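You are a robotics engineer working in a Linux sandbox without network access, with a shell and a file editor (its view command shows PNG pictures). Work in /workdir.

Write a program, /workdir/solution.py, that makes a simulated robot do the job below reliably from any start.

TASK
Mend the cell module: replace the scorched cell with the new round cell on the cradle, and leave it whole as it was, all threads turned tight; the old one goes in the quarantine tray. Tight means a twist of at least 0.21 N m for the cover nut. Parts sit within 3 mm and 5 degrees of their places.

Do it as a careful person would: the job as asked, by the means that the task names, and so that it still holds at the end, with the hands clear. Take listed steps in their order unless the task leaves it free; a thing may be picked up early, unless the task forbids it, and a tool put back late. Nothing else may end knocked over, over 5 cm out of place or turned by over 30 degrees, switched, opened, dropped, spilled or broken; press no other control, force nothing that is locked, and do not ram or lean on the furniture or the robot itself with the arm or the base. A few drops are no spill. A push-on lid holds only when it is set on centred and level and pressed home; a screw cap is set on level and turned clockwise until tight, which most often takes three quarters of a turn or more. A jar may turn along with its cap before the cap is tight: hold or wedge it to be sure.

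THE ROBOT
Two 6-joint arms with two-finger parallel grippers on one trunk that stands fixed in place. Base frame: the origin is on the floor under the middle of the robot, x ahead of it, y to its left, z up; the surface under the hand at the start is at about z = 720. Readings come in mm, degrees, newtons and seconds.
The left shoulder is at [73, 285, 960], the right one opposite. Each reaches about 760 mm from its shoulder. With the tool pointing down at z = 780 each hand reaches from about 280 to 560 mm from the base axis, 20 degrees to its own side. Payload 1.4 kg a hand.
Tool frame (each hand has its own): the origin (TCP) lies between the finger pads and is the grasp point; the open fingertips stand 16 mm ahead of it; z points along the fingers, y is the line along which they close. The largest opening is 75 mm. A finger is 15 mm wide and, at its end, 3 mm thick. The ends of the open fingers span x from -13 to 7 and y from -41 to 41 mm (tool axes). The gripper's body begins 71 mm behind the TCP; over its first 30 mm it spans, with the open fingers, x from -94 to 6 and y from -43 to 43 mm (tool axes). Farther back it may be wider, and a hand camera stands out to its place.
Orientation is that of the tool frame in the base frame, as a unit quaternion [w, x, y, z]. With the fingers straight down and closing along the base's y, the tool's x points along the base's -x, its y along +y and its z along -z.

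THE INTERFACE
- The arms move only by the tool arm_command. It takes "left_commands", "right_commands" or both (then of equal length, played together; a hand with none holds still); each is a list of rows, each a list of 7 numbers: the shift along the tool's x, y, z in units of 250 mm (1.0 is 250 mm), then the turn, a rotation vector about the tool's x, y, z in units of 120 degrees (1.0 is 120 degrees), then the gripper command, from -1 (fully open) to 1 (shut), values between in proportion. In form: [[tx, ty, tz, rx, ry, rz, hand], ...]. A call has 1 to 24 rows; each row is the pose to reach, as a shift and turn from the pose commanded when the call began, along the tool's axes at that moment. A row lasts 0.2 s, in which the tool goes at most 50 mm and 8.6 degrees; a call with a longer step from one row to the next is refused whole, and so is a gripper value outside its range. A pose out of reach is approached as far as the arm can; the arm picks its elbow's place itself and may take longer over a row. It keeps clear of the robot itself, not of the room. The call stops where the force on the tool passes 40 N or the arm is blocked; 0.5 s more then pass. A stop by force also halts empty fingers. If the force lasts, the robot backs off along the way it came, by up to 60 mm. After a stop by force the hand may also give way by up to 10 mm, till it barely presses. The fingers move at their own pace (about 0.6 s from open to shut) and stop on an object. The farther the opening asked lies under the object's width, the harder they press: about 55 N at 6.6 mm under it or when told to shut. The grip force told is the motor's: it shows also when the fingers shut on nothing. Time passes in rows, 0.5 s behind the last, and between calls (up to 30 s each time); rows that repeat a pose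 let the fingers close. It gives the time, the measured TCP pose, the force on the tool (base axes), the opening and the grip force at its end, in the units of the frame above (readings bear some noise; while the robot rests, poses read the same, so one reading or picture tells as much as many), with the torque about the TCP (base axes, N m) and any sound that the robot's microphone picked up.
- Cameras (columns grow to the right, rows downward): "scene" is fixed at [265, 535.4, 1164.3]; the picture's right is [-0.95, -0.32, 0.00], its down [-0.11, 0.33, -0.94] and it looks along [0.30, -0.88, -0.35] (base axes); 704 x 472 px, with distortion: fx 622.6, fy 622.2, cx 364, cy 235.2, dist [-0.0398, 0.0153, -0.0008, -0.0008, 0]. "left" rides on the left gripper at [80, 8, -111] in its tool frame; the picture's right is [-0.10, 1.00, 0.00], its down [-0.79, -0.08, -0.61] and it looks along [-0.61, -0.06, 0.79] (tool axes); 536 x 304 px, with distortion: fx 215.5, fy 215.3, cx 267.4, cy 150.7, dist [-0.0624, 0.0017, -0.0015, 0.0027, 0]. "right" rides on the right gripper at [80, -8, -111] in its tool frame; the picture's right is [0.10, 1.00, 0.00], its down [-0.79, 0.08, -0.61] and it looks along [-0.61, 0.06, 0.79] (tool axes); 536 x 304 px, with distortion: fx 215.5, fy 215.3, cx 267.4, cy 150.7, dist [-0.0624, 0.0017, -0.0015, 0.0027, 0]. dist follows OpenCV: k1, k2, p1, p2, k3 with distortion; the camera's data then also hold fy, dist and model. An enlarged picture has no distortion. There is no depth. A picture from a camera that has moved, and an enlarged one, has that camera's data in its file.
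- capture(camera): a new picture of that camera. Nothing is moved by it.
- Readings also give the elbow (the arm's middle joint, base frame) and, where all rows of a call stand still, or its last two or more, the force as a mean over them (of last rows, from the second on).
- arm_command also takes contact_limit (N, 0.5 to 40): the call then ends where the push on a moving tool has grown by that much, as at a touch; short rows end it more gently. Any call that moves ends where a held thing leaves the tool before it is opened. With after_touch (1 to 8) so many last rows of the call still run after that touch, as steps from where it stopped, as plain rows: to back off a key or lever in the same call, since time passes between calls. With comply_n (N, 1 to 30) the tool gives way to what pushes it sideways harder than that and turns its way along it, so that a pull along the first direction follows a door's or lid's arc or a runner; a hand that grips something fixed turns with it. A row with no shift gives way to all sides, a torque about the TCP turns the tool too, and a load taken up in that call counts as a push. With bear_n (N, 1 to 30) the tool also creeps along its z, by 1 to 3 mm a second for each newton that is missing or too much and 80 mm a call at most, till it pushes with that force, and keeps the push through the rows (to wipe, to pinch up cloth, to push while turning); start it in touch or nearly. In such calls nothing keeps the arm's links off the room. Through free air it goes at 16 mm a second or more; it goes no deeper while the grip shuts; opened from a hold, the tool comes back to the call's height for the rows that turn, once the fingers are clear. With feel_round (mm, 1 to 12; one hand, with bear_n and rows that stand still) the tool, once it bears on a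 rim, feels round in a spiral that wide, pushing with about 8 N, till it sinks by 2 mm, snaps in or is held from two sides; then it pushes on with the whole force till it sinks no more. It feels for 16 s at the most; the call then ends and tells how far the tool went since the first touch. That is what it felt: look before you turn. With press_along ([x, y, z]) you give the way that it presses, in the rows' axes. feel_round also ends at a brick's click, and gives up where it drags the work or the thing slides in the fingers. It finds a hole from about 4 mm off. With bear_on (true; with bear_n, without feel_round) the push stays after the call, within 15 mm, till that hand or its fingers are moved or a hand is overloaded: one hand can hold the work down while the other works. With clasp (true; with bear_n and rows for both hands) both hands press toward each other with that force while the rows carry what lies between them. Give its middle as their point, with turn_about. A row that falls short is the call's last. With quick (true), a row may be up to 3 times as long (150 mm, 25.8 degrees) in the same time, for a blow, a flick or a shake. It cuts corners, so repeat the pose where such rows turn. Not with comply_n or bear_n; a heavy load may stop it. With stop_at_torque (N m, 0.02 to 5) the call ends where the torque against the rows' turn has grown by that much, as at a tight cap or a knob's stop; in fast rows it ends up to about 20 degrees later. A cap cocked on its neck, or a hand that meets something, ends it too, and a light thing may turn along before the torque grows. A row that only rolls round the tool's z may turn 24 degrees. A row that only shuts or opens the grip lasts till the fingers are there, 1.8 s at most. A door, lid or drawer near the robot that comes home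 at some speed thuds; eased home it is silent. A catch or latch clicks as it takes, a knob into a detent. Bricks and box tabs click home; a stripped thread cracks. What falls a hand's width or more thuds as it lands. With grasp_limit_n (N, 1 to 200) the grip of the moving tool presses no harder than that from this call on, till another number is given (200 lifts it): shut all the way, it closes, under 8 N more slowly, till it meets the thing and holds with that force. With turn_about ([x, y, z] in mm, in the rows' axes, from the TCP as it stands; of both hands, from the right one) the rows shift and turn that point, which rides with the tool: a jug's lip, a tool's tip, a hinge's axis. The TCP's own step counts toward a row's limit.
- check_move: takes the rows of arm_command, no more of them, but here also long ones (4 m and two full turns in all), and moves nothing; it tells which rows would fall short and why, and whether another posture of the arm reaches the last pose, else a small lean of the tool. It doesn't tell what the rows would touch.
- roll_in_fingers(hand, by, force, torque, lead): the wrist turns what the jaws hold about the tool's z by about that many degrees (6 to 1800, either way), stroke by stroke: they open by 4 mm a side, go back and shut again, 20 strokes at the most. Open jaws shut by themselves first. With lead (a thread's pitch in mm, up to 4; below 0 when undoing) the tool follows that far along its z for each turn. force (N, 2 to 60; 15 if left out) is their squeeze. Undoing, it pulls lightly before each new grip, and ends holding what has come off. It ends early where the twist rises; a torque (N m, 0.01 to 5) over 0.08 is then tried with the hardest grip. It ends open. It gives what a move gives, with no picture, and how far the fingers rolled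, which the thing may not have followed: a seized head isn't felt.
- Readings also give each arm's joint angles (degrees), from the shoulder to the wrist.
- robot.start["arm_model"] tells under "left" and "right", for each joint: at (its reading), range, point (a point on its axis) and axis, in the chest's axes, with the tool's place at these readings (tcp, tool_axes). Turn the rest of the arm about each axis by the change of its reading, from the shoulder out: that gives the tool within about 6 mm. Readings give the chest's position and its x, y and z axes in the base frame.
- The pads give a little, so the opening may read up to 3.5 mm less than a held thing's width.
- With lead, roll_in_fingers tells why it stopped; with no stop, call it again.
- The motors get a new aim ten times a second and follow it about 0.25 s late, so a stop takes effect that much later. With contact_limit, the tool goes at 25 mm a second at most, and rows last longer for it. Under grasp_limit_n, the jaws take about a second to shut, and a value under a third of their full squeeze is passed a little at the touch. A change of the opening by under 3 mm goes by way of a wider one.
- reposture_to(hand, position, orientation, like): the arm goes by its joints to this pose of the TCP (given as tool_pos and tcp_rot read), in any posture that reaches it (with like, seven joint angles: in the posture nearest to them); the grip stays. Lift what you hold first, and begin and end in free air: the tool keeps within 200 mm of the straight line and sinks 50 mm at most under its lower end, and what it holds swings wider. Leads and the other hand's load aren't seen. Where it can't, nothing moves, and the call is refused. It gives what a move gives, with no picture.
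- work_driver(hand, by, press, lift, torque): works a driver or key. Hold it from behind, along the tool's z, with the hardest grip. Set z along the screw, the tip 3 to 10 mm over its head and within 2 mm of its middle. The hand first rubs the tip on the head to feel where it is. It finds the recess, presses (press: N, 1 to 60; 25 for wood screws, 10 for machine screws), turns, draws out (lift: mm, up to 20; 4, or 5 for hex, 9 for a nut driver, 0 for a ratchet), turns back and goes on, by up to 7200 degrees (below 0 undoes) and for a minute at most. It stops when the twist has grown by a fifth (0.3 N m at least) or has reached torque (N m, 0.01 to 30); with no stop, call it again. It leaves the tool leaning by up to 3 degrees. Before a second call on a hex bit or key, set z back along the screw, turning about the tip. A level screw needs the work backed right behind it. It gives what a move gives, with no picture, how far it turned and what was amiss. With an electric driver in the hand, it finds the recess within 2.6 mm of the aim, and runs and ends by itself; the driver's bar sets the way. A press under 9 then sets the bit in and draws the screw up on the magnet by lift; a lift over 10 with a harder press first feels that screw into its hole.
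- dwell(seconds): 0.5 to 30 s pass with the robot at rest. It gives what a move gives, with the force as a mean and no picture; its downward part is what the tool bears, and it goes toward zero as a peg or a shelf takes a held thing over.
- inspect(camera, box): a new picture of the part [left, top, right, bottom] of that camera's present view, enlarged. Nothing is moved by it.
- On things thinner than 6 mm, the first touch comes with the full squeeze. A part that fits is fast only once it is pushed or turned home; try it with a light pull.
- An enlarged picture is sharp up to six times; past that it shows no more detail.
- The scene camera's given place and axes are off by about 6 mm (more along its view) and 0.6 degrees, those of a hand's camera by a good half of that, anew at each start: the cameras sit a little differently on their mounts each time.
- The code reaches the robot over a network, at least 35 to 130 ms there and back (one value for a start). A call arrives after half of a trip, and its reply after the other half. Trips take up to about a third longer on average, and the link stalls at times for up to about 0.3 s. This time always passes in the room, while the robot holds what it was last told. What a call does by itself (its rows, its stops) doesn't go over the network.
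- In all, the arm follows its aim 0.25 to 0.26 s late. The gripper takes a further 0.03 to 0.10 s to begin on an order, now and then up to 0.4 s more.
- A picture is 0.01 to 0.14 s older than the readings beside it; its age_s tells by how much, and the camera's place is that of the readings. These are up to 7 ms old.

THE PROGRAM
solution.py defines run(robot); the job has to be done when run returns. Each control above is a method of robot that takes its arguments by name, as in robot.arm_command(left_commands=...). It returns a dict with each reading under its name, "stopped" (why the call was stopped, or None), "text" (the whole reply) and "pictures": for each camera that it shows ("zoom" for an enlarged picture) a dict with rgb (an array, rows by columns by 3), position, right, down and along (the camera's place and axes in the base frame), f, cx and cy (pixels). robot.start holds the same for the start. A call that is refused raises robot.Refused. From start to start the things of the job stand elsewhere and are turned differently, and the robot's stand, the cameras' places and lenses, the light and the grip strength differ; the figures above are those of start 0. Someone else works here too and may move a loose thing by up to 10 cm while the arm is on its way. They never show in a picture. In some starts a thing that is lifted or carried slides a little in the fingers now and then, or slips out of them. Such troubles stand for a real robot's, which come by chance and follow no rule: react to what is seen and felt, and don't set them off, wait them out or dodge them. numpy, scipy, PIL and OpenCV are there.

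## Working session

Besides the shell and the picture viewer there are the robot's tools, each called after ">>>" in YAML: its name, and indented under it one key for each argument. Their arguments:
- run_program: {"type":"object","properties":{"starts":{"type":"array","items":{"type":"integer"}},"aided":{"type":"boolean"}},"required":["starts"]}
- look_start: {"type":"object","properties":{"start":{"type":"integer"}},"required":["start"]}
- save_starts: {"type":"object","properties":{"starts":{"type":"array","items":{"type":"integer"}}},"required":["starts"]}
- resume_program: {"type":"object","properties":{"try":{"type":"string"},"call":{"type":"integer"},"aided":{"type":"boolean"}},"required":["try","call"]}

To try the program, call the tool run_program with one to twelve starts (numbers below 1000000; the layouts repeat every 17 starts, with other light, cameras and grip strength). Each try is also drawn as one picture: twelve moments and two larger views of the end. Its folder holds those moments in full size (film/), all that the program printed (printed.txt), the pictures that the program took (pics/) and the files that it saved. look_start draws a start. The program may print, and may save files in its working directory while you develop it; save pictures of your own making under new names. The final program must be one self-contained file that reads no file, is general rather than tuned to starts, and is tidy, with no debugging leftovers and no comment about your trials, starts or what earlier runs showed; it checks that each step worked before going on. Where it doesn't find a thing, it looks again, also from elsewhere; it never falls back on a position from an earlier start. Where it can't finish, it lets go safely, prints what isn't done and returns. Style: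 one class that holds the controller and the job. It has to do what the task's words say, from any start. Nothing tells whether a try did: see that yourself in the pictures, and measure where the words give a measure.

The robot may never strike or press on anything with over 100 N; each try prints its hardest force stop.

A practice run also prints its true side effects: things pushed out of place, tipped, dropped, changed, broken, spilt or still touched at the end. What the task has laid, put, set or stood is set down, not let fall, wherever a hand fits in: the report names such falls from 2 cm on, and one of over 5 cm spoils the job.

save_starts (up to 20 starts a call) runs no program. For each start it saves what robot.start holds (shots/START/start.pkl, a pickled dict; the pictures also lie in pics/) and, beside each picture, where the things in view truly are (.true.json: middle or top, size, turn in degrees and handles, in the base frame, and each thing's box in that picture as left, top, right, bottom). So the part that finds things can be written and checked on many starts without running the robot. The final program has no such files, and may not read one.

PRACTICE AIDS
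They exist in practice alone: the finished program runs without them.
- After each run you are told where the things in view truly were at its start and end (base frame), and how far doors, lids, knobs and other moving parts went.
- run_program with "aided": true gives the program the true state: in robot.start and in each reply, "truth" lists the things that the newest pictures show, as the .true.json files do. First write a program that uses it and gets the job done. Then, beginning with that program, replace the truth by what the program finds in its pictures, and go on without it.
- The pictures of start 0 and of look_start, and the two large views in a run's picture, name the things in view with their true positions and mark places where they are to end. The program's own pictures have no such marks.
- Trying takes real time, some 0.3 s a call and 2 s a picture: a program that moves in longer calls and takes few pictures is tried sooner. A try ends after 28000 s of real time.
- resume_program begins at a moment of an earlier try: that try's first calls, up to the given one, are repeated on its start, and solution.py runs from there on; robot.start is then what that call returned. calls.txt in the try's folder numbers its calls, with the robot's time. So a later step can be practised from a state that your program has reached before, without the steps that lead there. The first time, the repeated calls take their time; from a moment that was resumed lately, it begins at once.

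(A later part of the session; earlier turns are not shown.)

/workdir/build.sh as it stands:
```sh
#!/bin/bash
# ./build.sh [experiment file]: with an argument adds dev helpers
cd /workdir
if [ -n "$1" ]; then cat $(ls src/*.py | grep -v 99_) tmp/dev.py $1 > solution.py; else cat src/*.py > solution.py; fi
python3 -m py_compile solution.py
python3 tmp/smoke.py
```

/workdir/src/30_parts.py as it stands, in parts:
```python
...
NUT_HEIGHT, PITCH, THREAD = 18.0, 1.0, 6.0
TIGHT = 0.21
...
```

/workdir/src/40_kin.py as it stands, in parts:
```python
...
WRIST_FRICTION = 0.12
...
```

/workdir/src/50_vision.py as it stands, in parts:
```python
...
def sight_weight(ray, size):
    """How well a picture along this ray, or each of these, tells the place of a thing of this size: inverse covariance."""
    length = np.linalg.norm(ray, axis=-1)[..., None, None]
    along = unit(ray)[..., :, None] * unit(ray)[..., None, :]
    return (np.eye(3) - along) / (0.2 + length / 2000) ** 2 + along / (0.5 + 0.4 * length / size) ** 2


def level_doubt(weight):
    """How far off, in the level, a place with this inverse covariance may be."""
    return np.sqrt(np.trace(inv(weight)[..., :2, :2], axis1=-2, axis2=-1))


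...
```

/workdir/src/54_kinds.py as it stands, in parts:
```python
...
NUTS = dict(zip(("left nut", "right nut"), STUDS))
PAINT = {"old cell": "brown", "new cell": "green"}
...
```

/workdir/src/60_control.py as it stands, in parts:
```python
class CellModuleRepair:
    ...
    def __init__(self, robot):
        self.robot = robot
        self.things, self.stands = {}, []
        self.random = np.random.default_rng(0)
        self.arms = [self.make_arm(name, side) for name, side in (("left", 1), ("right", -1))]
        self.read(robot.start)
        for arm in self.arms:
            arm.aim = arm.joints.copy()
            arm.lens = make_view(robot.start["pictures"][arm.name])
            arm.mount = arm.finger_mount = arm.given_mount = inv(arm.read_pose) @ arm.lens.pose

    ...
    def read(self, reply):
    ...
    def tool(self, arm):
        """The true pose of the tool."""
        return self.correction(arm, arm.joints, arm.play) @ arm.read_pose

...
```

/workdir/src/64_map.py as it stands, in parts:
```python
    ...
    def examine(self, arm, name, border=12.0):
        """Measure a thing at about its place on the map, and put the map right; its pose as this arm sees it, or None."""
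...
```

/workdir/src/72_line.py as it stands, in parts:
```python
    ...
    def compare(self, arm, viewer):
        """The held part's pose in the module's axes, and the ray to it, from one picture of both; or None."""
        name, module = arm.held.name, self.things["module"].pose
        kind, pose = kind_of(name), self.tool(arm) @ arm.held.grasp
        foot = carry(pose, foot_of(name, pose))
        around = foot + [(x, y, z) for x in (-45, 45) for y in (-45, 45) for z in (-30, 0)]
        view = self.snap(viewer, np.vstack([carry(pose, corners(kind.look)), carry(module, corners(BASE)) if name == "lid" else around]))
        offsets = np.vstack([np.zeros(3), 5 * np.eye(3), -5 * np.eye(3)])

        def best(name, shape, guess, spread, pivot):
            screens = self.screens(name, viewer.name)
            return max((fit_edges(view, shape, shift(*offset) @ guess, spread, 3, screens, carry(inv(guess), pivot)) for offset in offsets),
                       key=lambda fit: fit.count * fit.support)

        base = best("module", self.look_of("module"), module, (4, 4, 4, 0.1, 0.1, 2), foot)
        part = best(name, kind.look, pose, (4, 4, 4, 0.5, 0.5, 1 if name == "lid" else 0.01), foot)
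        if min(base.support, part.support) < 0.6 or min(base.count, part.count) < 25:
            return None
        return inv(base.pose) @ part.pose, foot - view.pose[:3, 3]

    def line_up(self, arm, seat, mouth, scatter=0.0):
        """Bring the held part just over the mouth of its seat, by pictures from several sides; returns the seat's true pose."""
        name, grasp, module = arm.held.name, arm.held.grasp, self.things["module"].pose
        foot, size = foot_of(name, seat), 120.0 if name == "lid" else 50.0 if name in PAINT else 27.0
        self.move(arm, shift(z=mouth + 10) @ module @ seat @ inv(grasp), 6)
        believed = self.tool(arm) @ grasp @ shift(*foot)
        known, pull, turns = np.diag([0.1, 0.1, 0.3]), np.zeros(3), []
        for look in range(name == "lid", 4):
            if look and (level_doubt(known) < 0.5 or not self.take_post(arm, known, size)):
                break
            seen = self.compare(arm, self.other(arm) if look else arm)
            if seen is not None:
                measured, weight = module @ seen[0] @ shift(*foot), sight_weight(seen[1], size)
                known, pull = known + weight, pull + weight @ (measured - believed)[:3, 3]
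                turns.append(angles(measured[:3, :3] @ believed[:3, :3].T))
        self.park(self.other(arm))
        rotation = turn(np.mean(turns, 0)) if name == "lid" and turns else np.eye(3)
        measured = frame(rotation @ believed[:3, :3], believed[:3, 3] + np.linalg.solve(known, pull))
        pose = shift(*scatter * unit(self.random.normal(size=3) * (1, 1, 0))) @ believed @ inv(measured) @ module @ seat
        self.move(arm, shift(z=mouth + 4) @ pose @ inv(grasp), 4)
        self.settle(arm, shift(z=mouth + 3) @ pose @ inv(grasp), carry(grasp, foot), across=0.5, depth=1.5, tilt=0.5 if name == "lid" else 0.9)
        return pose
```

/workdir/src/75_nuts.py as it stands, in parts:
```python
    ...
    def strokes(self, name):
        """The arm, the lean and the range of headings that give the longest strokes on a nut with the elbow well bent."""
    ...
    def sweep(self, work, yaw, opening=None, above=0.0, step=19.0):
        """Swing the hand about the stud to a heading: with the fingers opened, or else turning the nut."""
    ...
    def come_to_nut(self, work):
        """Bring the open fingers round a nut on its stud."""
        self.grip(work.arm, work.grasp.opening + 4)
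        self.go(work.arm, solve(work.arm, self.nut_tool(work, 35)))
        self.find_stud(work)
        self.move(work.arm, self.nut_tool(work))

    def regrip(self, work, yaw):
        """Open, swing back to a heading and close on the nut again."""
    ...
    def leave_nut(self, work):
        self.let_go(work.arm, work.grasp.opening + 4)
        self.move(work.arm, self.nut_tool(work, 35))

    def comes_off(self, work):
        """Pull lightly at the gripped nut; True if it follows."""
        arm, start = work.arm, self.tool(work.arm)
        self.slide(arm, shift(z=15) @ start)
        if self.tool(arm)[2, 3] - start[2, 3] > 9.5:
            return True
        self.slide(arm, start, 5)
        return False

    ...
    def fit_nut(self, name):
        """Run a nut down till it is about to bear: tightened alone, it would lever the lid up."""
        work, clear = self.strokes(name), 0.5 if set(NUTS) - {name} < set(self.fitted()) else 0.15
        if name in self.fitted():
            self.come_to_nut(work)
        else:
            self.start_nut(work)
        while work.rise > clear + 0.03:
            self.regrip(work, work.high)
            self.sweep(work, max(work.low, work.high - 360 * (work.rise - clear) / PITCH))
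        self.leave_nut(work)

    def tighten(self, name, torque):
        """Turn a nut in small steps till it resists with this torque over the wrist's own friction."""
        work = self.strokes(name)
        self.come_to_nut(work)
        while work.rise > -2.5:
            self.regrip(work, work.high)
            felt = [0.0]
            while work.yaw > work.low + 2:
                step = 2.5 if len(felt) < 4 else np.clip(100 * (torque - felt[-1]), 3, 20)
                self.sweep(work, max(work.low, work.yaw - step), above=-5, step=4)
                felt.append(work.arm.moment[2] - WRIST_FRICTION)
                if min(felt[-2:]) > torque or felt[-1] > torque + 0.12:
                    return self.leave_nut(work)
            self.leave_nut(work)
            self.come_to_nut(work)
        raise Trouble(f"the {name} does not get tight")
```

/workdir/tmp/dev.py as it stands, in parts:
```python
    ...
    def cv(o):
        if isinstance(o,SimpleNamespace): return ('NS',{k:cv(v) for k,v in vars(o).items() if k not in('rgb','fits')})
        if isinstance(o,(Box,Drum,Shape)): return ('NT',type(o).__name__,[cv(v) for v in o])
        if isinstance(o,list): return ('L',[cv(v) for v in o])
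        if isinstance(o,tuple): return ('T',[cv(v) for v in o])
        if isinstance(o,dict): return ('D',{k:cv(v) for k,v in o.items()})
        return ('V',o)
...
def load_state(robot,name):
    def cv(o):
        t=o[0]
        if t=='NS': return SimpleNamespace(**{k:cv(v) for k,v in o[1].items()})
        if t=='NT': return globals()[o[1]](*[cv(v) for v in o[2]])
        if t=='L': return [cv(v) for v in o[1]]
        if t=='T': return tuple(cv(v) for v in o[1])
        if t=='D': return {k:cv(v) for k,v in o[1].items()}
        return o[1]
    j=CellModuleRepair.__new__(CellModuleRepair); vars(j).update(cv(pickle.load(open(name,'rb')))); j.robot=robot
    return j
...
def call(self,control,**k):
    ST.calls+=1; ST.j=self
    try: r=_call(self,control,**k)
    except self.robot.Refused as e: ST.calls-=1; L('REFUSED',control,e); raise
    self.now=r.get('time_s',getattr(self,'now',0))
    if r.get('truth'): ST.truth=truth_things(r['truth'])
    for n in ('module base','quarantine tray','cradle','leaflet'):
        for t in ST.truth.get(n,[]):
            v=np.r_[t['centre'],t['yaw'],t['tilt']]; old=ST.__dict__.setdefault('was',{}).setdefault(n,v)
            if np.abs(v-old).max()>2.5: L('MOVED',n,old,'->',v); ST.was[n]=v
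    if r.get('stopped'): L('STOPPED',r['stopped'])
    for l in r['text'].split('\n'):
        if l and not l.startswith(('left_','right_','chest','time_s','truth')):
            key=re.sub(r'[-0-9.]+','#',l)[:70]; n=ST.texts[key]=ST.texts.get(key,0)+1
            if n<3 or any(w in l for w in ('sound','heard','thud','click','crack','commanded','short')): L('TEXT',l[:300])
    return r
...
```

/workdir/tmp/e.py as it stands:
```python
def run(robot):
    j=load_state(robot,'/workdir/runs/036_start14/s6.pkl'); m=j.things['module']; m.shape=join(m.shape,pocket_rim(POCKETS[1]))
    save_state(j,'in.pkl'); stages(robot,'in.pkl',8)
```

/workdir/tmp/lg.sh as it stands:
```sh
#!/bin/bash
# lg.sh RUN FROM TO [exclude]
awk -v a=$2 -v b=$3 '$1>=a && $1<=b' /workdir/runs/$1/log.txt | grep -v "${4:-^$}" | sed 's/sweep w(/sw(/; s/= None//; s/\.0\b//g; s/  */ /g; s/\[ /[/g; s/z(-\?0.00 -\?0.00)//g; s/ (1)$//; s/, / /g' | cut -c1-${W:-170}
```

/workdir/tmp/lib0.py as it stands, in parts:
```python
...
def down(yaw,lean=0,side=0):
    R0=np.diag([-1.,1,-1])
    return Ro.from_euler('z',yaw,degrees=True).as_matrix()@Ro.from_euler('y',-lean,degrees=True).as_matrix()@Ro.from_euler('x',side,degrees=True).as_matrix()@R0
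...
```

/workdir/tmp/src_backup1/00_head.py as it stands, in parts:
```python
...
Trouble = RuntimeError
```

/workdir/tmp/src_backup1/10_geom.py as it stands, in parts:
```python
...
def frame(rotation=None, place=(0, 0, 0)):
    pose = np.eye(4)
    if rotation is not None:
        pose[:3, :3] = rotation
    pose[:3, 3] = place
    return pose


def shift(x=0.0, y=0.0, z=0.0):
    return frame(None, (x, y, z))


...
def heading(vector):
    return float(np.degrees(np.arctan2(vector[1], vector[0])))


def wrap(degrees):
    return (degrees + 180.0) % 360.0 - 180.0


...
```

View /workdir/tmp/m.png

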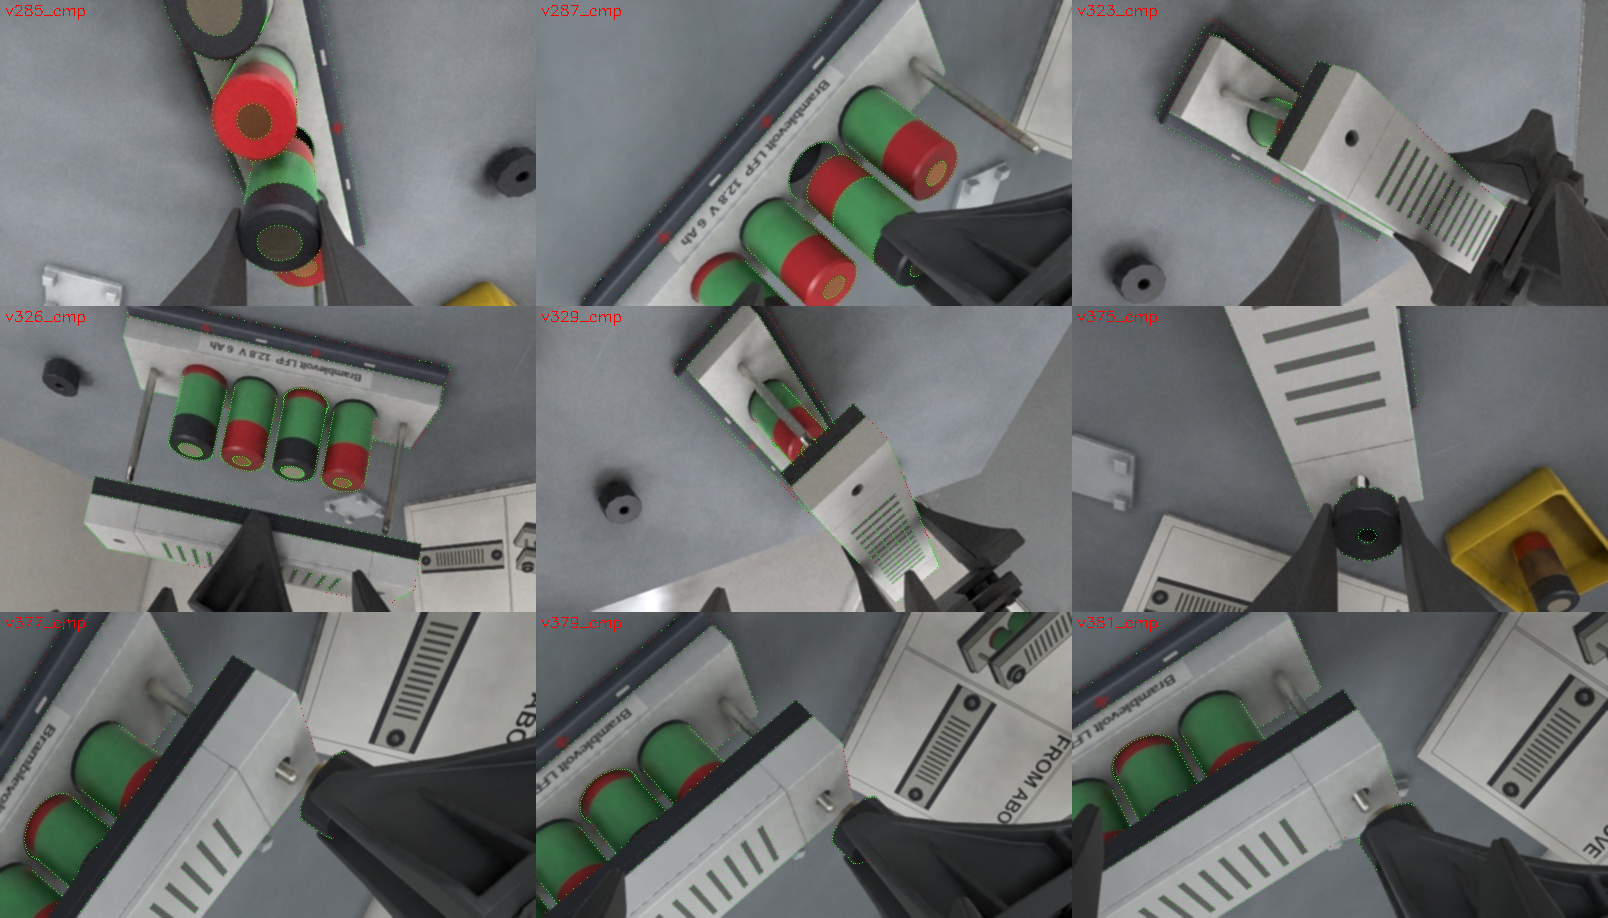

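```bash
cd /workdir; cat > tmp/ed.py <<'E'
def sub(f,a,b):
    f='/workdir/src/'+f if '/' not in f else f
    s=open(f).read(); assert s.count(a)==1,(f,s.count(a),a); open(f,'w').write(s.replace(a,b))
def cut(f,a,b,new):
    f='/workdir/src/'+f; s=open(f).read(); i=s.index(a); j=s.index(b,i) if b else len(s); open(f,'w').write(s[:i]+new+s[j:])
E
cd tmp; python3 - <<'E'
from ed import *
sub('72_line.py','''        believed = self.tool(arm) @ grasp @ shift(*foot)
        known''','''        known''')
sub('72_line.py','''                measured, weight = module @ seen[0] @ shift(*foot), sight_weight(seen[1], size)
''','''                measured, believed = (pose @ shift(*foot) for pose in (module @ seen[0], self.tool(arm) @ grasp))
                weight = sight_weight(seen[1], size)
''')
sub('72_line.py','''        measured = frame(rotation''','''        believed = self.tool(arm) @ grasp @ shift(*foot)
        measured = frame(rotation''')
sub('72_line.py','120.0 if name == "lid" else 50.0 if name in PAINT else 27.0','27.0 if name in NUTS else 55.0')
sub('72_line.py','min(base.count, part.count) < 25','base.count < 40 or part.count < 15')
sub('72_line.py','level_doubt(known) < 0.5','level_doubt(known) < 0.65')
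sub('75_nuts.py','shift(z=15) @ start','shift(z=13.5) @ start')
sub('75_nuts.py','> 9.5:','> 8.3:')
sub('75_nuts.py','''            self.sweep(work, max(work.low, work.high - 360 * (work.rise - clear) / PITCH))
''','''            self.sweep(work, max(work.low, work.high - 360 * (work.rise - clear) / PITCH))
            self.drag.setdefault(name, []).append(work.arm.moment[2])
''')
cut('75_nuts.py','    def tighten(',None,'''    def turns_along(self, work, start):
        """Whether the module has turned away from this pose with the nut."""
        seen = self.examine(work.arm, "module")
        return seen is not None and wrap(heading(start[:3, 0]) - heading(seen[:3, 0])) > 4

    def tighten(self, name, torque):
        """Turn a nut in small steps till it resists with this torque over what it took to run it down."""
        work, drag = self.strokes(name), np.clip(np.median(self.drag.get(name, 0)), WRIST_FRICTION, 0.3)
        while work.rise > -2.5:
            self.come_to_nut(work)
            self.regrip(work, work.high)
            felt, looked, start = [0.0], work.yaw, self.things["module"].pose
            while work.yaw > work.low + 2:
                step = 2.5 if len(felt) < 4 else np.clip(100 * (torque - felt[-1]), 3, 20)
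                self.sweep(work, max(work.low, work.yaw - step), above=-5, step=4)
                felt.append(work.arm.moment[2] - drag)
                if min(felt[-2:]) > torque or felt[-1] > torque + 0.12:
                    return self.leave_nut(work)
                if felt[-1] > 0.7 * TIGHT and looked - work.yaw > 15:
                    looked = work.yaw
                    if self.turns_along(work, start):
                        self.leave_nut(work)
                        if max(felt) > TIGHT:
                            return
                        raise Trouble(f"the module turns along before the {name} is tight")
            self.leave_nut(work)
        raise Trouble(f"the {name} does not get tight")
''')
sub('60_control.py','self.things, self.stands = {}, []','self.things, self.stands, self.drag = {}, [], {}')
sub('/workdir/tmp/dev.py',"if l and not l.startswith(('left_','right_','chest','time_s','truth')):","if l and not l.startswith(('left_','right_','chest','time_s','truth')) and 'allow a turn' not in l and 'of its own' not in l:")
sub('/workdir/tmp/dev.py',"vars(j).update(cv(","j.drag={}; vars(j).update(cv(")
E
cd ..; echo 'def run(robot): stages(robot)' > tmp/e.py; ./build.sh tmp/e.py
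```

```text
smoke ok at reposture_to
```

>>> run_program:
  starts: [24,25,21,23]
  aided: true

```text
start 24: the program ran to its end; ended at 1447 s after 823 calls; force stops 0; side effects: none; picture: runs/040_start24/film.png
truly, at the start (base frame, mm): module base middle [551.0, 154.0, 776.0], turned -128.0 degrees; round cell middle [586.0, 199.0, 765.0], turned -128.0 degrees; round cell middle [540.0, 139.0, 765.0], turned -128.0 degrees; round cell middle [517.0, 110.0, 765.0], turned -128.0 degrees; round cell middle [664.0, -82.0, 741.0], turned -29.0 degrees; cell comb middle [551.0, 154.0, 798.0], turned -128.0 degrees; module cover middle [551.0, 154.0, 814.0], turned -128.0 degrees; cover nut middle [609.0, 228.0, 833.0], turned -128.0 degrees; cover nut middle [494.0, 80.0, 833.0], turned -128.0 degrees; scorched cell middle [563.0, 169.0, 765.0], turned -128.0 degrees; bin top [625.0, 355.0, 724.0], turned -90.0 degrees; quarantine tray middle [625.0, 355.0, 737.0], turned -90.0 degrees
truly, at the end (base frame, mm): module base middle [547.0, 188.0, 776.0], turned -117.0 degrees; round cell middle [572.0, 238.0, 765.0], turned -117.0 degrees; round cell middle [538.0, 171.0, 765.0], turned -117.0 degrees; round cell middle [522.0, 138.0, 765.0], turned -117.0 degrees; round cell middle [555.0, 204.0, 765.0], turned -119.0 degrees; cell comb middle [548.0, 188.0, 798.0], turned -117.0 degrees; module cover middle [547.0, 188.0, 814.0], turned -117.0 degrees; cover nut middle [590.0, 271.0, 833.0], turned -85.0 degrees; cover nut middle [503.0, 104.0, 833.0], turned -86.0 degrees; scorched cell middle [611.0, 360.0, 759.0], turned -175.0 degrees; bin top [623.0, 362.0, 724.0], turned -94.0 degrees; quarantine tray middle [623.0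, 362.0, 737.0], turned -94.0 degrees
Trouble with tightening the left nut: the module has been moved
done to 14 call 823 t 1446.9

start 25: the program ran to its end; ended at 1247 s after 640 calls; force stops 0; side effects: none; picture: runs/040_start25/film.png
truly, at the start (base frame, mm): module base middle [517.0, 73.0, 776.0], turned -67.0 degrees; round cell middle [495.0, 124.0, 765.0], turned -67.0 degrees; round cell middle [525.0, 55.0, 765.0], turned -67.0 degrees; round cell middle [539.0, 21.0, 765.0], turned -67.0 degrees; round cell middle [670.0, -166.0, 741.0], turned 3.0 degrees; cell comb middle [517.0, 73.0, 798.0], turned -67.0 degrees; module cover middle [517.0, 73.0, 814.0], turned -67.0 degrees; cover nut middle [481.0, 159.0, 833.0], turned -67.0 degrees; cover nut middle [554.0, -14.0, 833.0], turned -67.0 degrees; scorched cell middle [510.0, 90.0, 765.0], turned -67.0 degrees; bin top [671.0, 211.0, 724.0], turned 101.0 degrees; quarantine tray middle [671.0, 211.0, 737.0], turned 101.0 degrees
truly, at the end (base frame, mm): module base middle [506.0, 54.0, 776.0], turned -75.0 degrees; round cell middle [492.0, 108.0, 765.0], turned -74.0 degrees; round cell middle [511.0, 36.0, 765.0], turned -74.0 degrees; round cell middle [521.0, -1.0, 765.0], turned -75.0 degrees; round cell middle [502.0, 73.0, 765.0], turned 9.0 degrees; cell comb middle [507.0, 54.0, 798.0], turned -75.0 degrees; module cover middle [506.0, 54.0, 814.0], turned -75.0 degrees; cover nut middle [481.0, 145.0, 834.0], turned 179.0 degrees; cover nut middle [531.0, -37.0, 834.0], turned -138.0 degrees; scorched cell middle [681.0, 210.0, 759.0], turned -9.0 degrees; bin top [671.0, 211.0, 724.0], turned 101.0 degrees; cradle middle [669.0, -167.0,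 726.0], turned -87.0 degrees; quarantine tray middle [671.0, 211.0, 737.0], turned 101.0 degrees; leaflet middle [862.0, 91.0, 853.0], turned -85.0 degrees
Trouble with fitting the new cell: no free way for the right arm
Trouble with putting the right nut back: the fingers missed the right nut
Trouble with tightening the right nut: no free way for the right arm
Trouble with tightening the right nut: the right arm cannot reach there
Trouble with tightening the right nut: the right arm cannot reach there
FAILED stage 10 from call 608 at 640

start 21: the program ran to its end; ended at 1001 s after 547 calls; force stops 0; side effects: rw nut0 is still touched; picture: runs/040_start21/film.png
truly, at the start (base frame, mm): module base middle [495.0, -180.0, 776.0], turned -110.0 degrees; round cell middle [514.0, -127.0, 765.0], turned -110.0 degrees; round cell middle [489.0, -198.0, 765.0], turned -110.0 degrees; round cell middle [476.0, -233.0, 765.0], turned -110.0 degrees; round cell middle [492.0, -407.0, 741.0], turned 2.0 degrees; cell comb middle [495.0, -180.0, 798.0], turned -110.0 degrees; module cover middle [495.0, -180.0, 814.0], turned -110.0 degrees; cover nut middle [527.0, -92.0, 833.0], turned -110.0 degrees; cover nut middle [463.0, -268.0, 833.0], turned -110.0 degrees; scorched cell middle [501.0, -162.0, 765.0], turned -110.0 degrees; bin top [525.0, 205.0, 724.0], turned -90.0 degrees; cradle middle [492.0, -407.0, 726.0], turned -88.0 degrees; quarantine tray middle [525.0, 205.0, 737.0], turned -90.0 degrees
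truly, at the end (base frame, mm): module base middle [488.0, -177.0, 776.0], turned -108.0 degrees; round cell middle [506.0, -123.0, 765.0], turned -108.0 degrees; round cell middle [482.0, -194.0, 765.0], turned -107.0 degrees; round cell middle [471.0, -230.0, 765.0], turned -108.0 degrees; round cell middle [494.0, -160.0, 765.0], turned 1.0 degrees; cell comb middle [488.0, -177.0, 798.0], turned -107.0 degrees; module cover middle [488.0, -177.0, 814.0], turned -107.0 degrees; cover nut middle [332.0, -369.0, 1004.0], turned 175.0 degrees; cover nut middle [340.0, -268.0, 729.0], turned 39.0 degrees; scorched cell middle [526.0, 204.0, 759.0], turned -130.0 degrees; bin top [525.0, 205.0, 724.0], turned -90.0 degrees; cradle middle [493.0, -407.0, 726.0], turned -88.0 degrees; quarantine tray middle [525.0, 205.0, 737.0], turned -90.0 degrees
Trouble with putting the scorched cell in the tray: no free way for the right arm
Trouble with putting the left nut back: the module has been moved
Trouble with putting the left nut back: the module has been moved
Trouble with putting the left nut back: the module has been moved
FAILED stage 8 from call 425 at 547

start 23: the program ran to its end; ended at 1430 s after 793 calls; force stops 0; side effects: none; picture: runs/040_start23/film.png
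truly, at the start (base frame, mm): module base middle [553.0, 195.0, 776.0], turned -99.0 degrees; round cell middle [562.0, 250.0, 765.0], turned -99.0 degrees; round cell middle [551.0, 176.0, 765.0], turned -99.0 degrees; round cell middle [545.0, 139.0, 765.0], turned -99.0 degrees; round cell middle [674.0, -140.0, 741.0], turned 0.0 degrees; cell comb middle [553.0, 195.0, 798.0], turned -99.0 degrees; module cover middle [553.0, 195.0, 814.0], turned -99.0 degrees; cover nut middle [568.0, 287.0, 833.0], turned -99.0 degrees; cover nut middle [539.0, 102.0, 833.0], turned -99.0 degrees; scorched cell middle [556.0, 213.0, 765.0], turned -99.0 degrees; bin top [675.0, 355.0, 724.0], turned -90.0 degrees
truly, at the end (base frame, mm): module base middle [551.0, 194.0, 776.0], turned -100.0 degrees; round cell middle [560.0, 249.0, 765.0], turned -102.0 degrees; round cell middle [548.0, 175.0, 765.0], turned -99.0 degrees; round cell middle [542.0, 138.0, 765.0], turned -99.0 degrees; round cell middle [554.0, 212.0, 765.0], turned -27.0 degrees; cell comb middle [551.0, 194.0, 798.0], turned -100.0 degrees; module cover middle [551.0, 194.0, 814.0], turned -100.0 degrees; cover nut middle [567.0, 286.0, 833.0], turned -78.0 degrees; cover nut middle [535.0, 101.0, 833.0], turned -143.0 degrees; scorched cell middle [682.0, 356.0, 759.0], turned -11.0 degrees; bin top [675.0, 355.0, 724.0], turned -90.0 degrees
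Trouble with taking the left nut off: the module has been moved
Trouble with putting the right nut back: the module has been moved
Trouble with tightening the right nut: the module has been moved
Trouble with tightening the right nut: the module has been moved
done to 14 call 793 t 1430.3
```

```bash
cd /workdir
cat > tmp/ov.sh <<'E'
#!/bin/bash
# overview of a run's log: stages, troubles, moves, texts
grep "=====\|PRINT\|MOVED\|TEXT\|STOPPED\|REFUSED\|anchor" /workdir/runs/$1/log.txt | sed 's/ *===== \([0-9]*\).*/ ==\1/; s/PRINT Trouble with [^:]*:/!!/; s/MOVED module base .*->/M/; s/  */ /g; s/\. / /g; s/\[ /[/g; s/\.\]/]/g; s/ [0-9]*s / /; s/ = None.*//' | cut -c1-${W:-110} | tr '\n' '|'; echo
E
chmod +x tmp/ov.sh; for s in 24 25 21 23; do echo "--- $s"; tmp/ov.sh 040_start$s; done
```

```text
--- 24
0 ==0|1 anchor L|2 anchor R|7 TEXT taken|16 TEXT taken|96 ==1|105 M [548 158 777 -125 1]|110 M [555 158 777 -129 1]|113 M [552 161 776 -126 0]|116 M [556 163 777 -128 2]|120 M [556 167 777 -126 0]|124 TEXT left hand out of reach, approached as far as the arm can: row 1 (row 1: the arm can't take that pose |125 TEXT left hand out of reach, approached as far as the arm can: row 2 (row 2: the arm can't take that pose |126 TEXT left hand out of reach, approached as far as the arm can: row 1 (row 1: the arm can't take that pose |131 TEXT left hand out of reach, approached as far as the arm can: row 1 (row 1: joint 6 at its end (1 is at t|134 anchor L|143 M [562 170 777 -128 1]|146 M [559 173 776 -125 0]|149 M [562 175 777 -127 1]|154 M [565 175 776 -127 0]|159 M [563 178 777 -126 2]|166 MOVED quarantine tray [625 355 737 -90 0] -> [624 359 737 -93 0]|173 TEXT left hand out of reach, approached as far as the arm can: row 1 (row 1: the arm can't take that pose |174 TEXT left hand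 out of reach, approached as far as the arm can: row 2 (row 2: the arm can't take that pose |175 TEXT left hand out of reach, approached as far as the arm can: row 1 (row 1: the arm can't take that pose |180 TEXT left hand out of reach, approached as far as the arm can: row 1 (row 1: joint 6 at its end (1 is at t|183 anchor L|196 M [562 179 777 -123 1]|197 M [558 179 778 -121 2]|202 M [555 183 777 -118 1]|208 M [551 187 776 -116 0]|208 MOVED quarantine tray [624 359 737 -93 0] -> [623 362 737 -94 0]|223 ==2|278 ==3|305 ==4|307 ==5|333 ==6|421 ==7|469 ==8|587 ==9|622 M [547 188 778 -117 1]|672 ==10|721 ==11|765 anchor L|775 !! the module has been moved|776 anchor L|778 anchor R|799 ==12|811 ==13|823 PRINT done to 14 call 823 t 1446.9|
--- 25
0 ==0|1 anchor L|2 anchor R|7 TEXT taken|11 TEXT taken|63 anchor R|65 ==1|128 ==2|188 M [514 73 778 -69 1]|194 M [511 73 778 -71 1]|200 M [508 73 778 -73 1]|220 ==3|241 anchor L|252 ==4|254 ==5|281 ==6|332 !! no free way for the right arm|333 anchor L|335 anchor R|374 ==7|426 ==8|461 M [504 72 776 -72 0]|501 ==9|532 M [500 72 776 -74 0]|557 M [503 72 776 -73 0]|559 M [504 69 777 -72 1]|562 M [504 66 777 -73 1]|565 M [505 63 777 -73 1]|571 M [506 58 777 -73 1]|574 M [501 54 776 -78 0]|576 !! the fingers missed the right nut|577 anchor L|579 anchor R|598 M [505 54 777 -75 2]|608 ==10|632 !! no free way for the right arm|633 anchor L|635 anchor R|636 !! the right arm cannot reach there|637 anchor L|639 anchor R|640 !! the right arm cannot reach there|640 PRINT FAILED stage 10 from call 608 at 640|
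--- 21
0 ==0|1 anchor L|2 anchor R|7 TEXT taken|12 TEXT taken|64 ==1|82 M [492 -178 776 -109 0]|133 ==2|185 M [489 -177 776 -107 0]|208 ==3|231 ==4|234 ==5|245 !! no free way for the right arm|246 anchor L|248 anchor R|285 ==6|378 ==7|425 ==8|455 !! the module has been moved|456 anchor L|458 anchor R|501 !! the module has been moved|502 anchor L|504 anchor R|547 !! the module has been moved|547 PRINT FAILED stage 8 from call 425 at 547|
--- 23
0 ==0|1 anchor L|2 anchor R|7 TEXT taken|11 TEXT taken|53 anchor R|62 ==1|118 !! the module has been moved|119 anchor L|122 anchor R|149 ==2|224 ==3|247 ==4|249 ==5|274 ==6|392 ==7|458 ==8|532 ==9|565 !! the module has been moved|566 anchor L|569 anchor R|633 ==10|658 anchor L|668 !! the module has been moved|669 anchor L|671 anchor R|711 !! the module has been moved|712 anchor L|714 anchor R|735 ==11|769 ==12|778 M [550 194 777 -100 1]|781 ==13|793 PRINT done to 14 call 793 t 1430.3|
```

```bash
cd /workdir; W=330 tmp/lg.sh 040_start24 96 150 "close" | sed 's/ N\[.*//' | cut -c1-300
```

```text
96 161s examine R module 8.4 = <543.3 150.5 720.5 h-128.3 z(-0.00 0.01)> [0.93 518] T[551 154 776] y-128 t0
96 161s map_table> [8]
96 161s ===== 1 taking the left nut off
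96 161s strokes left nut = w(L 42 -73..57 r0.00) (0)
100 180s examine L module = <541.4 150.9 718.4 h-128.1 z(0.00 -0.01)> [0.95 207] T[551 154 776] y-128 t0
102 185s sw(L 42 -73..57 r0.00) -73.1 42 err[-2.3 0.1 -1.8] J3 51 F[-15. -1. -1.] Mz 0.07 M[551 154 776] y-128
103 186s settle L = True err[-0.1 0.3 -0.6] [-0.1 -0.2 0.1]
105 190s MOVED module base [551. 154. 776. -128. 0.] -> [548. 158. 777. -125. 1.]
105 190s sw(L 42 -73..57 r0.36) 56.9 err[-7.3 4.8 -0. ] J3 52 F[-12. 6. 1.] Mz -0.07 M[548 158 777] y-125
106 193s sw(L 42 -73..57 r0.36) -73.1 42 err[-2.8 -2. -1.6] J3 52 F[-14. -1. -1.] Mz 0.04 M[548 158 776] y-125
108 195s settle L = True err[1.3 -0.2 1.1] [-0.4 -0.6 0.1] (2)
110 200s MOVED module base [548. 158. 777. -125. 1.] -> [555. 158. 777. -129. 1.]
110 200s sw(L 42 -73..57 r0.72) 56.9 err[8.3 8.8 1.5] J3 51 F[-10. 9. -2.] Mz -0.09 M[555 158 777] y-129
111 203s sw(L 42 -73..57 r0.72) -73.1 42 err[-0.6 0.4 -1.2] J3 50 F[-15. -2. -1.] Mz 0.07 M[556 157 776] y-129
111 203s settle L = True err[-0.6 0.3 -1.2] [0.1 0.2 0.1] (0)
113 207s MOVED module base [555. 158. 777. -129. 1.] -> [552. 161. 776. -126. 0.]
113 207s sw(L 42 -73..57 r1.08) 56.9 err[-3.6 6.8 -0.3] J3 51 F[-13. 7. 1.] Mz -0.11 M[552 161 776] y-126
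114 210s sw(L 42 -73..57 r1.08) -73.1 42 err[1.2 -0.1 1.3] J3 51 F[-7. -2. 0.] Mz 0.08 M[552 161 776] y-126
114 210s settle L = True err[1. -0.1 1.3] [0. -0.5 -0. ] (0)
116 214s MOVED module base [552. 161. 776. -126. 0.] -> [556. 163. 777. -128. 2.]
116 214s sw(L 42 -73..57 r1.44) 56.9 err[8.6 15.2 3.9] J3 50 F[-12. 9. -2.] Mz -0.10 M[556 163 777] y-128
117 218s sw(L 42 -73..57 r1.44) -73.1 42 err[1.4 0.4 -3.2] J3 51 F[-11. -2. 0.] Mz 0.09 M[558 162 776] y-128
118 219s settle L = True err[1.3 0.3 -1.6] [0.2 -0.6 -0. ]
120 223s MOVED module base [556. 163. 777. -128. 2.] -> [556. 167. 777. -126. 0.]
120 223s sw(L 42 -73..57 r1.81) 56.9 err[3.5 16.7 -0.9] J3 52 F[-10. 10. -0.] Mz -0.06 M[556 167 777] y-126
121 227s sw(L 42 -73..57 r1.81) -73.1 42 err[-0.8 0.1 -1.5] J3 51 F[-12. -1. -1.] Mz 0.07 M[556 167 776] y-126
121 227s settle L = True err[-0.8 -0. -1.4] [0.2 0.1 0.2] (0)
123 231s sw(L 42 -73..57 r2.17) 56.9 err[7.4 26.5 1.7] J3 52 F[-10. 10. -2.] Mz -0.08 M[556 168 777] y-126
124 232s TEXT left hand out of reach approached as far as the arm can: row 1 (row 1: the arm can't take that pose from this posture; short by 0 mm and 3 degrees)
124 232s sw(L 42 -73..57 r2.17) -73.1 42 err[8.4 27.7 2.1] J3 52 F[-0. -0. -0.] Mz 0.01 M[557 167 776] y-126
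125 234s TEXT left hand out of reach approached as far as the arm can: row 2 (row 2: the arm can't take that pose from this posture; short by 2 mm and 7 degrees)
126 234s TEXT left hand out of reach approached as far as the arm can: row 1 (row 1: the arm can't take that pose from this posture; short by 2 mm and 5 degrees)
128 236s settle L = False err[-3.2 -9.2 1.3] [1.2 -4.1 140.5] (4)
131 240s TEXT left hand out of reach approached as far as the arm can: row 1 (row 1: joint 6 at its end (1 is at the shoulder); short by 2 mm and 5 degrees)
134 250s anchor L
137 255s examine L module = <548.8 161.4 719.1 h-126.5 > [0.96 423] T[557 167 776] y-126 t0
141 261s settle L = True err[-0.7 -1. -0.1] [0.4 0.4 0. ] (3)
143 265s MOVED module base [556. 167. 777. -126. 0.] -> [562. 170. 777. -128. 1.]
143 265s sw(L 42 -73..57 r2.53) 56.9 err[6.5 3.5 -0.6] J3 51 F[-12. 7. 0.] Mz -0.10 M[562 170 777] y-128
144 268s sw(L 42 -73..57 r2.53) -73.1 42 err[1.1 0.3 -1.5] J3 44 F[-1. -0. 1.] Mz 0.11 M[563 169 776] y-128
144 268s settle L = True err[1.1 0.2 -1.4] [0.2 0. 0.1] (0)
146 272s MOVED module base [562. 170. 777. -128. 1.] -> [559. 173. 776. -125. 0.]
146 272s sw(L 42 -73..57 r2.89) 56.9 err[-3.3 6.3 -1. ] J3 51 F[-9. 6. 0.] Mz -0.11 M[559 173 776] y-125
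147 276s sw(L 42 -73..57 r2.89) -73.1 42 err[-0.6 -0.3 -0.9] J3 46 F[-15. -2. -1.] Mz 0.08 M[559 173 776] y-125
147 276s settle L = True err[-0.5 -0.4 -0.9] [0.2 0.1 -0.1] (0)
149 280s MOVED module base [559. 173. 776. -125. 0.] -> [562. 175. 777. -127. 1.]
149 280s sw(L 42 -73..57 r3.25) 56.9 err[6.6 15. 0.2] J3 51 F[-12. 8. -1.] Mz -0.08 M[562 175 777] y-127
150 283s sw(L 42 -73..57 r3.25) -73.1 42 err[0.2 -0.2 -2.7] J3 46 F[-14. -2. -1.] Mz 0.04 M[563 174 776] y-127
```

View /workdir/runs/040_start24/film.png

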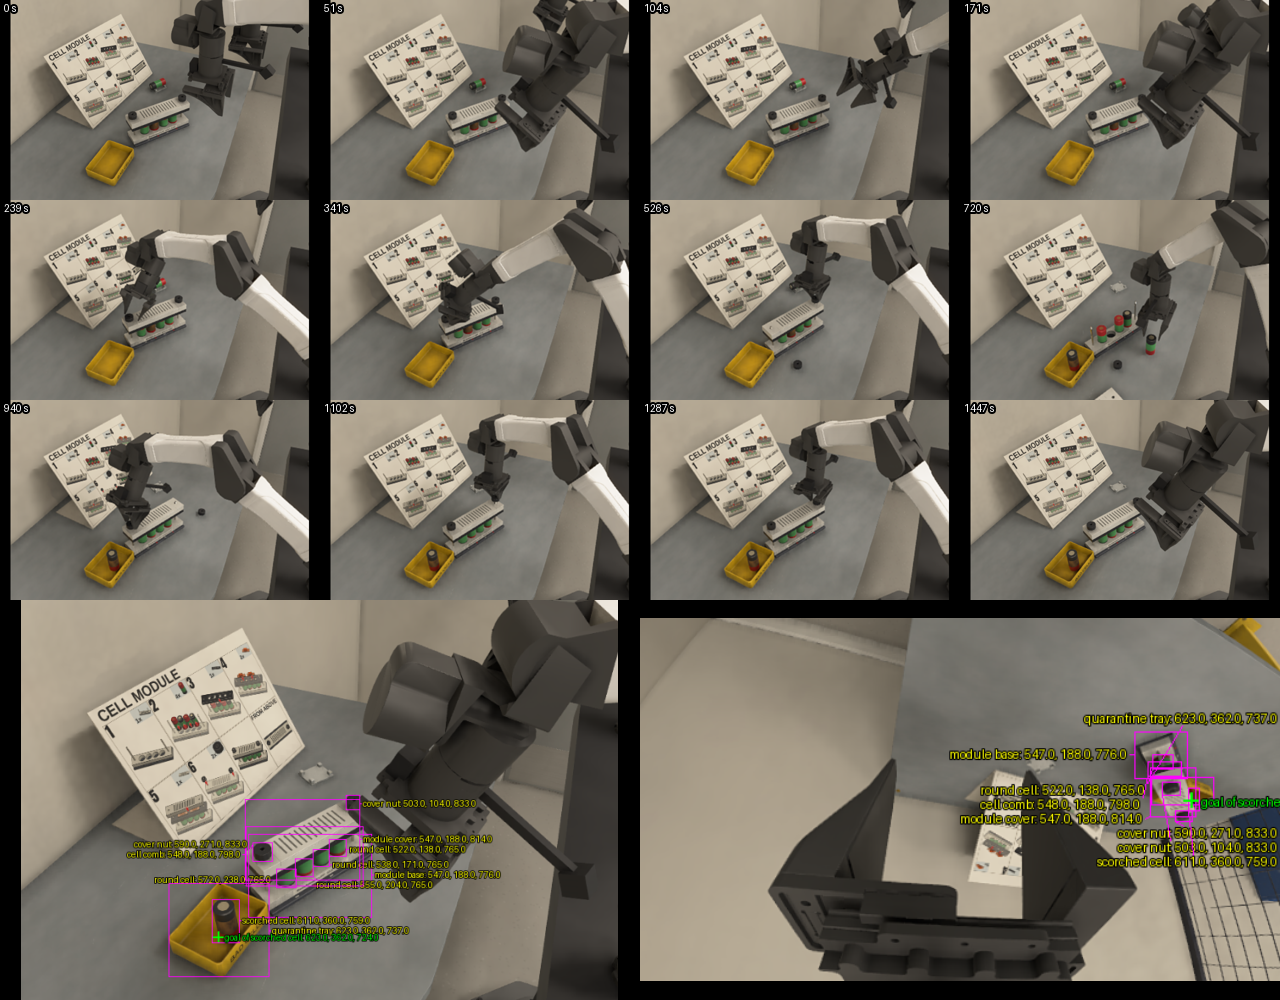

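```bash
cd /workdir; W=170 tmp/lg.sh 040_start21 436 458 "close\|settle"; W=170 tmp/lg.sh 040_start23 100 120 "close\|settle" | sed 's/ N\[.*//' | tail -12; for r in "548 566" "650 669" "695 712"; do W=150 tmp/lg.sh 040_start23 $r "close" | grep "examine\|search\|settle\|PRINT" | head -5; done
```

```text
444 861s check_hold R = True [0.92 44] mid[-0. -0.3 16.4] ax[-0.21 -0.03 -0.98] gap 26.7 model[454.3 -1.9 762.8] T[455 10 758] y-157 t0
444 861s take = True (19)
446 865s check_hold R = True [0.94 45] mid[-0.7 -1. 16.7] ax[-0.21 -0.02 -0.98] gap 26.7 model[511.6 -104.5 859.1] T[515 -89 858] y-133 t0
447 865s examine R module [0.99 92] T[488 -177 776] y-108 t0
447 865s search> module
455 871s examine R module 40 = <478.2 -191.8 718.6 h-109.5 > [0.90 526] T[488 -177 776] y-108 t0
455 871s PRINT Trouble with putting the left nut back: the module has been moved
455 871s recover>
456 873s anchor L
458 875s anchor R
109 282s sw(L 18 -79..81 r5.33) 80.9 err[-1.6 -1. -1.7] J3 46 F[-15. 2. -0.] Mz -0.12 M[553 195 776] y-99
110 286s sw(L 18 -79..81 r5.33) -79.1 42 err[-0.2 1. -0.5] J3 45 F[-16. -1. -2.] Mz 0.03 M[553 195 776] y-99
112 290s sw(L 18 -79..81 r5.78) 80.9 err[-1.6 -0.9 -0.2] J3 46 F[-14. 2. -1.] Mz -0.11 M[553 195 776] y-99
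113 291s slide L = True err[0.7 0.5 -11.6] F[-17. 1. -7.]
114 292s slide L 5 = True err[0.7 -0.2 1.4] F[16. -2. 2.]
114 292s comes_off w(L 18 -79..81 r5.78) = False (2)
115 292s examine L module [0.99 98] T[553 195 776] y-99 t0
115 292s search> module
118 292s examine L module 40 = <550.9 216.7 719.4 h-95.7 z(0.01 -0.01)> [0.99 101] T[553 195 776] y-99 t0
118 292s PRINT Trouble with taking the left nut off: the module has been moved
118 292s recover>
119 295s anchor L
559 1069s settle L = True err[-0.3 -0.8 0.2] [0.4 0.6 -0.9] (7)
565 1079s examine L module = <542.2 140.9 719.7 h-96.8 z(0.01 0.01)> [0.95 94] T[551 194 776] y-99 t0
565 1079s PRINT Trouble with putting the right nut back: the module has been moved
660 1256s examine L module [0.99 85] T[551 194 776] y-100 t0
660 1256s search> module
668 1262s examine L module 40 = <549.3 213.6 720.7 h-97.1 z(0.00 -0.01)> [0.88 538] T[551 194 776] y-100 t0
668 1262s PRINT Trouble with tightening the right nut: the module has been moved
703 1312s examine L module [1.00 87] T[551 194 776] y-100 t0
703 1312s search> module
711 1318s examine L module 40 = <549.1 213.8 720.2 h-96.9 z(0.00 -0.01)> [0.89 544] T[551 194 776] y-100 t0
711 1318s PRINT Trouble with tightening the right nut: the module has been moved
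```

```bash
cd /workdir; W=190 tmp/lg.sh 040_start25 322 340 "close\|settle" | head -16;  echo; W=190 tmp/lg.sh 040_start21 234 252 "close\|settle"| head -14; echo; W=170 tmp/lg.sh 040_start25 608 640 "close" | sed 's/ M\[.*//' | tail -28
```

```text
322 672s check_hold R = True [0.93 93] mid[0.6 0.3 12.2] ax[0.82 0. 0.58] gap 31.6 model[400.5 1.9 784.5] T[405 8 783] y45 t178
322 672s hover = <400 0 755 h-0 > (3)
322 672s set_down> R <400 0 755 h-0 >
326 677s lower R = -0.1 err[5.3 3.1 0.1] F[-3.7 -5.1 7.1] (3)
326 677s release> R
331 683s examine R new cell = <404.5 3.6 757.4 h-0 z(0.01 0.01)> [0.89 135] T[411 9 755] y44 t180
331 683s plan new cell [1] [60] = plan L G(-10 w32) <500.2 78.9 765 h-74.3 > final True legs 1 (0)
331 683s take> L new cell G(-10 w32)
332 685s PRINT Trouble with fitting the new cell: no free way for the right arm
332 685s recover>
333 686s anchor L
335 688s anchor R
336 689s look_over_module>
339 698s examine L module = <505.3 62 720.1 h-74.3 > [0.93 453] T[507 72 776] y-73 t0
339 698s plan new cell [1] [60] = plan L G(-10 w32) <499.9 80.1 765 h-74.3 > final True legs 1 (0)
339 698s take> L new cell G(-10 w32)

234 527s examine R module = <480 -188.9 720 h-110.1 z(0.01 -0.01)> [0.83 418] T[488 -177 776] y-108 t0
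234 527s ===== 5 putting the scorched cell in the tray
234 527s plan old cell [24] [60] = plan R G(-40 w32) <526.8 154.3 759 h87.8 > final True legs 1 (0)
234 527s take> R old cell G(-40 w32)
238 537s examine R module = <479.9 -190.2 719.5 h-110.1 z(-0.01 -0.00)> [0.83 325] T[488 -177 776] y-108 t0
245 548s check_hold R = True [0.94 103] mid[6.7 0.5 20.3] ax[0.62 0.01 0.78] gap 31.6 model[485.1 -174.2 841.9] T[494 -159 841] y-107 t180
245 548s take = True (11)
245 548s hover> R <526.8 154.3 759 h87.8 >
245 548s PRINT Trouble with putting the scorched cell in the tray: no free way for the right arm
245 548s recover>
246 549s anchor L
248 551s anchor R
249 554s put_aside> R
249 554s hover> R <350 150 755 h0 >

608 1199s ===== 10 tightening the right nut
608 1199s tighten> right nut 0.2
608 1199s strokes right nut = w(R 36 -46..104 r0.50) (0)
611 1204s examine R module = <504 42.8 720 h-75.5 z(0.01 0.01)> [0.84 438] T[506 54 776] y-75 t0
613 1209s sw(R 36 -46..104 r0.50) 103.9 42 err[0.4 2.9 2.2] J3 36 F[-16. -4. -2.] Mz -0.05
616 1212s settle R = True err[0.5 -0.2 -1.6] [0.6 0.7 -0.3] (3)
618 1214s sw(R 36 -46..104 r0.49) 101.4 err[-0.5 1.5 -0.6] J3 42 F[16. 4. 2.] Mz 0.10
619 1216s sw(R 36 -46..104 r0.49) 98.9 err[-0.2 0.8 -0.6] J3 46 F[15. 4. 2.] Mz 0.10
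620 1217s sw(R 36 -46..104 r0.48) 96.4 err[-0.2 0.6 -0.7] J3 50 F[15. 3. 1.] Mz 0.11
621 1219s sw(R 36 -46..104 r0.43) 77.6 err[-0.5 0.6 -0.5] J3 70 F[10. 1. 1.] Mz 0.11
622 1221s sw(R 36 -46..104 r0.37) 58.8 err[-0.3 0.4 -0.6] J3 81 F[8. 2. 0.] Mz 0.09
623 1224s sw(R 36 -46..104 r0.32) 38.8 err[0.1 0. -0.5] J3 87 F[8. 3. 2.] Mz 0.07
624 1226s sw(R 36 -46..104 r0.26) 18.8 err[-0.6 -0.3 -2. ] J3 87 F[-10. -7. 2.] Mz 0.15
625 1228s sw(R 36 -46..104 r0.22) 4 err[-0.3 -0.5 -1.2] J3 84 F[-8. -6. 1.] Mz 0.10
626 1230s sw(R 36 -46..104 r0.17) -15.8 err[-0.6 -0.3 -1.2] J3 74 F[-9. -8. 1.] Mz 0.16
627 1232s sw(R 36 -46..104 r0.13) -29.6 err[-0.3 -0.2 -1.2] J3 63 F[-10. -9. 1.] Mz 0.12
628 1234s sw(R 36 -46..104 r0.08) -46.1 err[0.3 -0. -1.4] J3 40 F[-11. -10. 0.] Mz 0.14
632 1239s PRINT Trouble with tightening the right nut: no free way for the right arm
632 1239s recover>
633 1240s anchor L
635 1242s anchor R
636 1243s PRINT Trouble with tightening the right nut: the right arm cannot reach there
636 1243s recover>
637 1244s anchor L
639 1246s anchor R
640 1247s PRINT Trouble with tightening the right nut: the right arm cannot reach there
640 1247s PRINT FAILED stage 10 from call 608 at 640
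```

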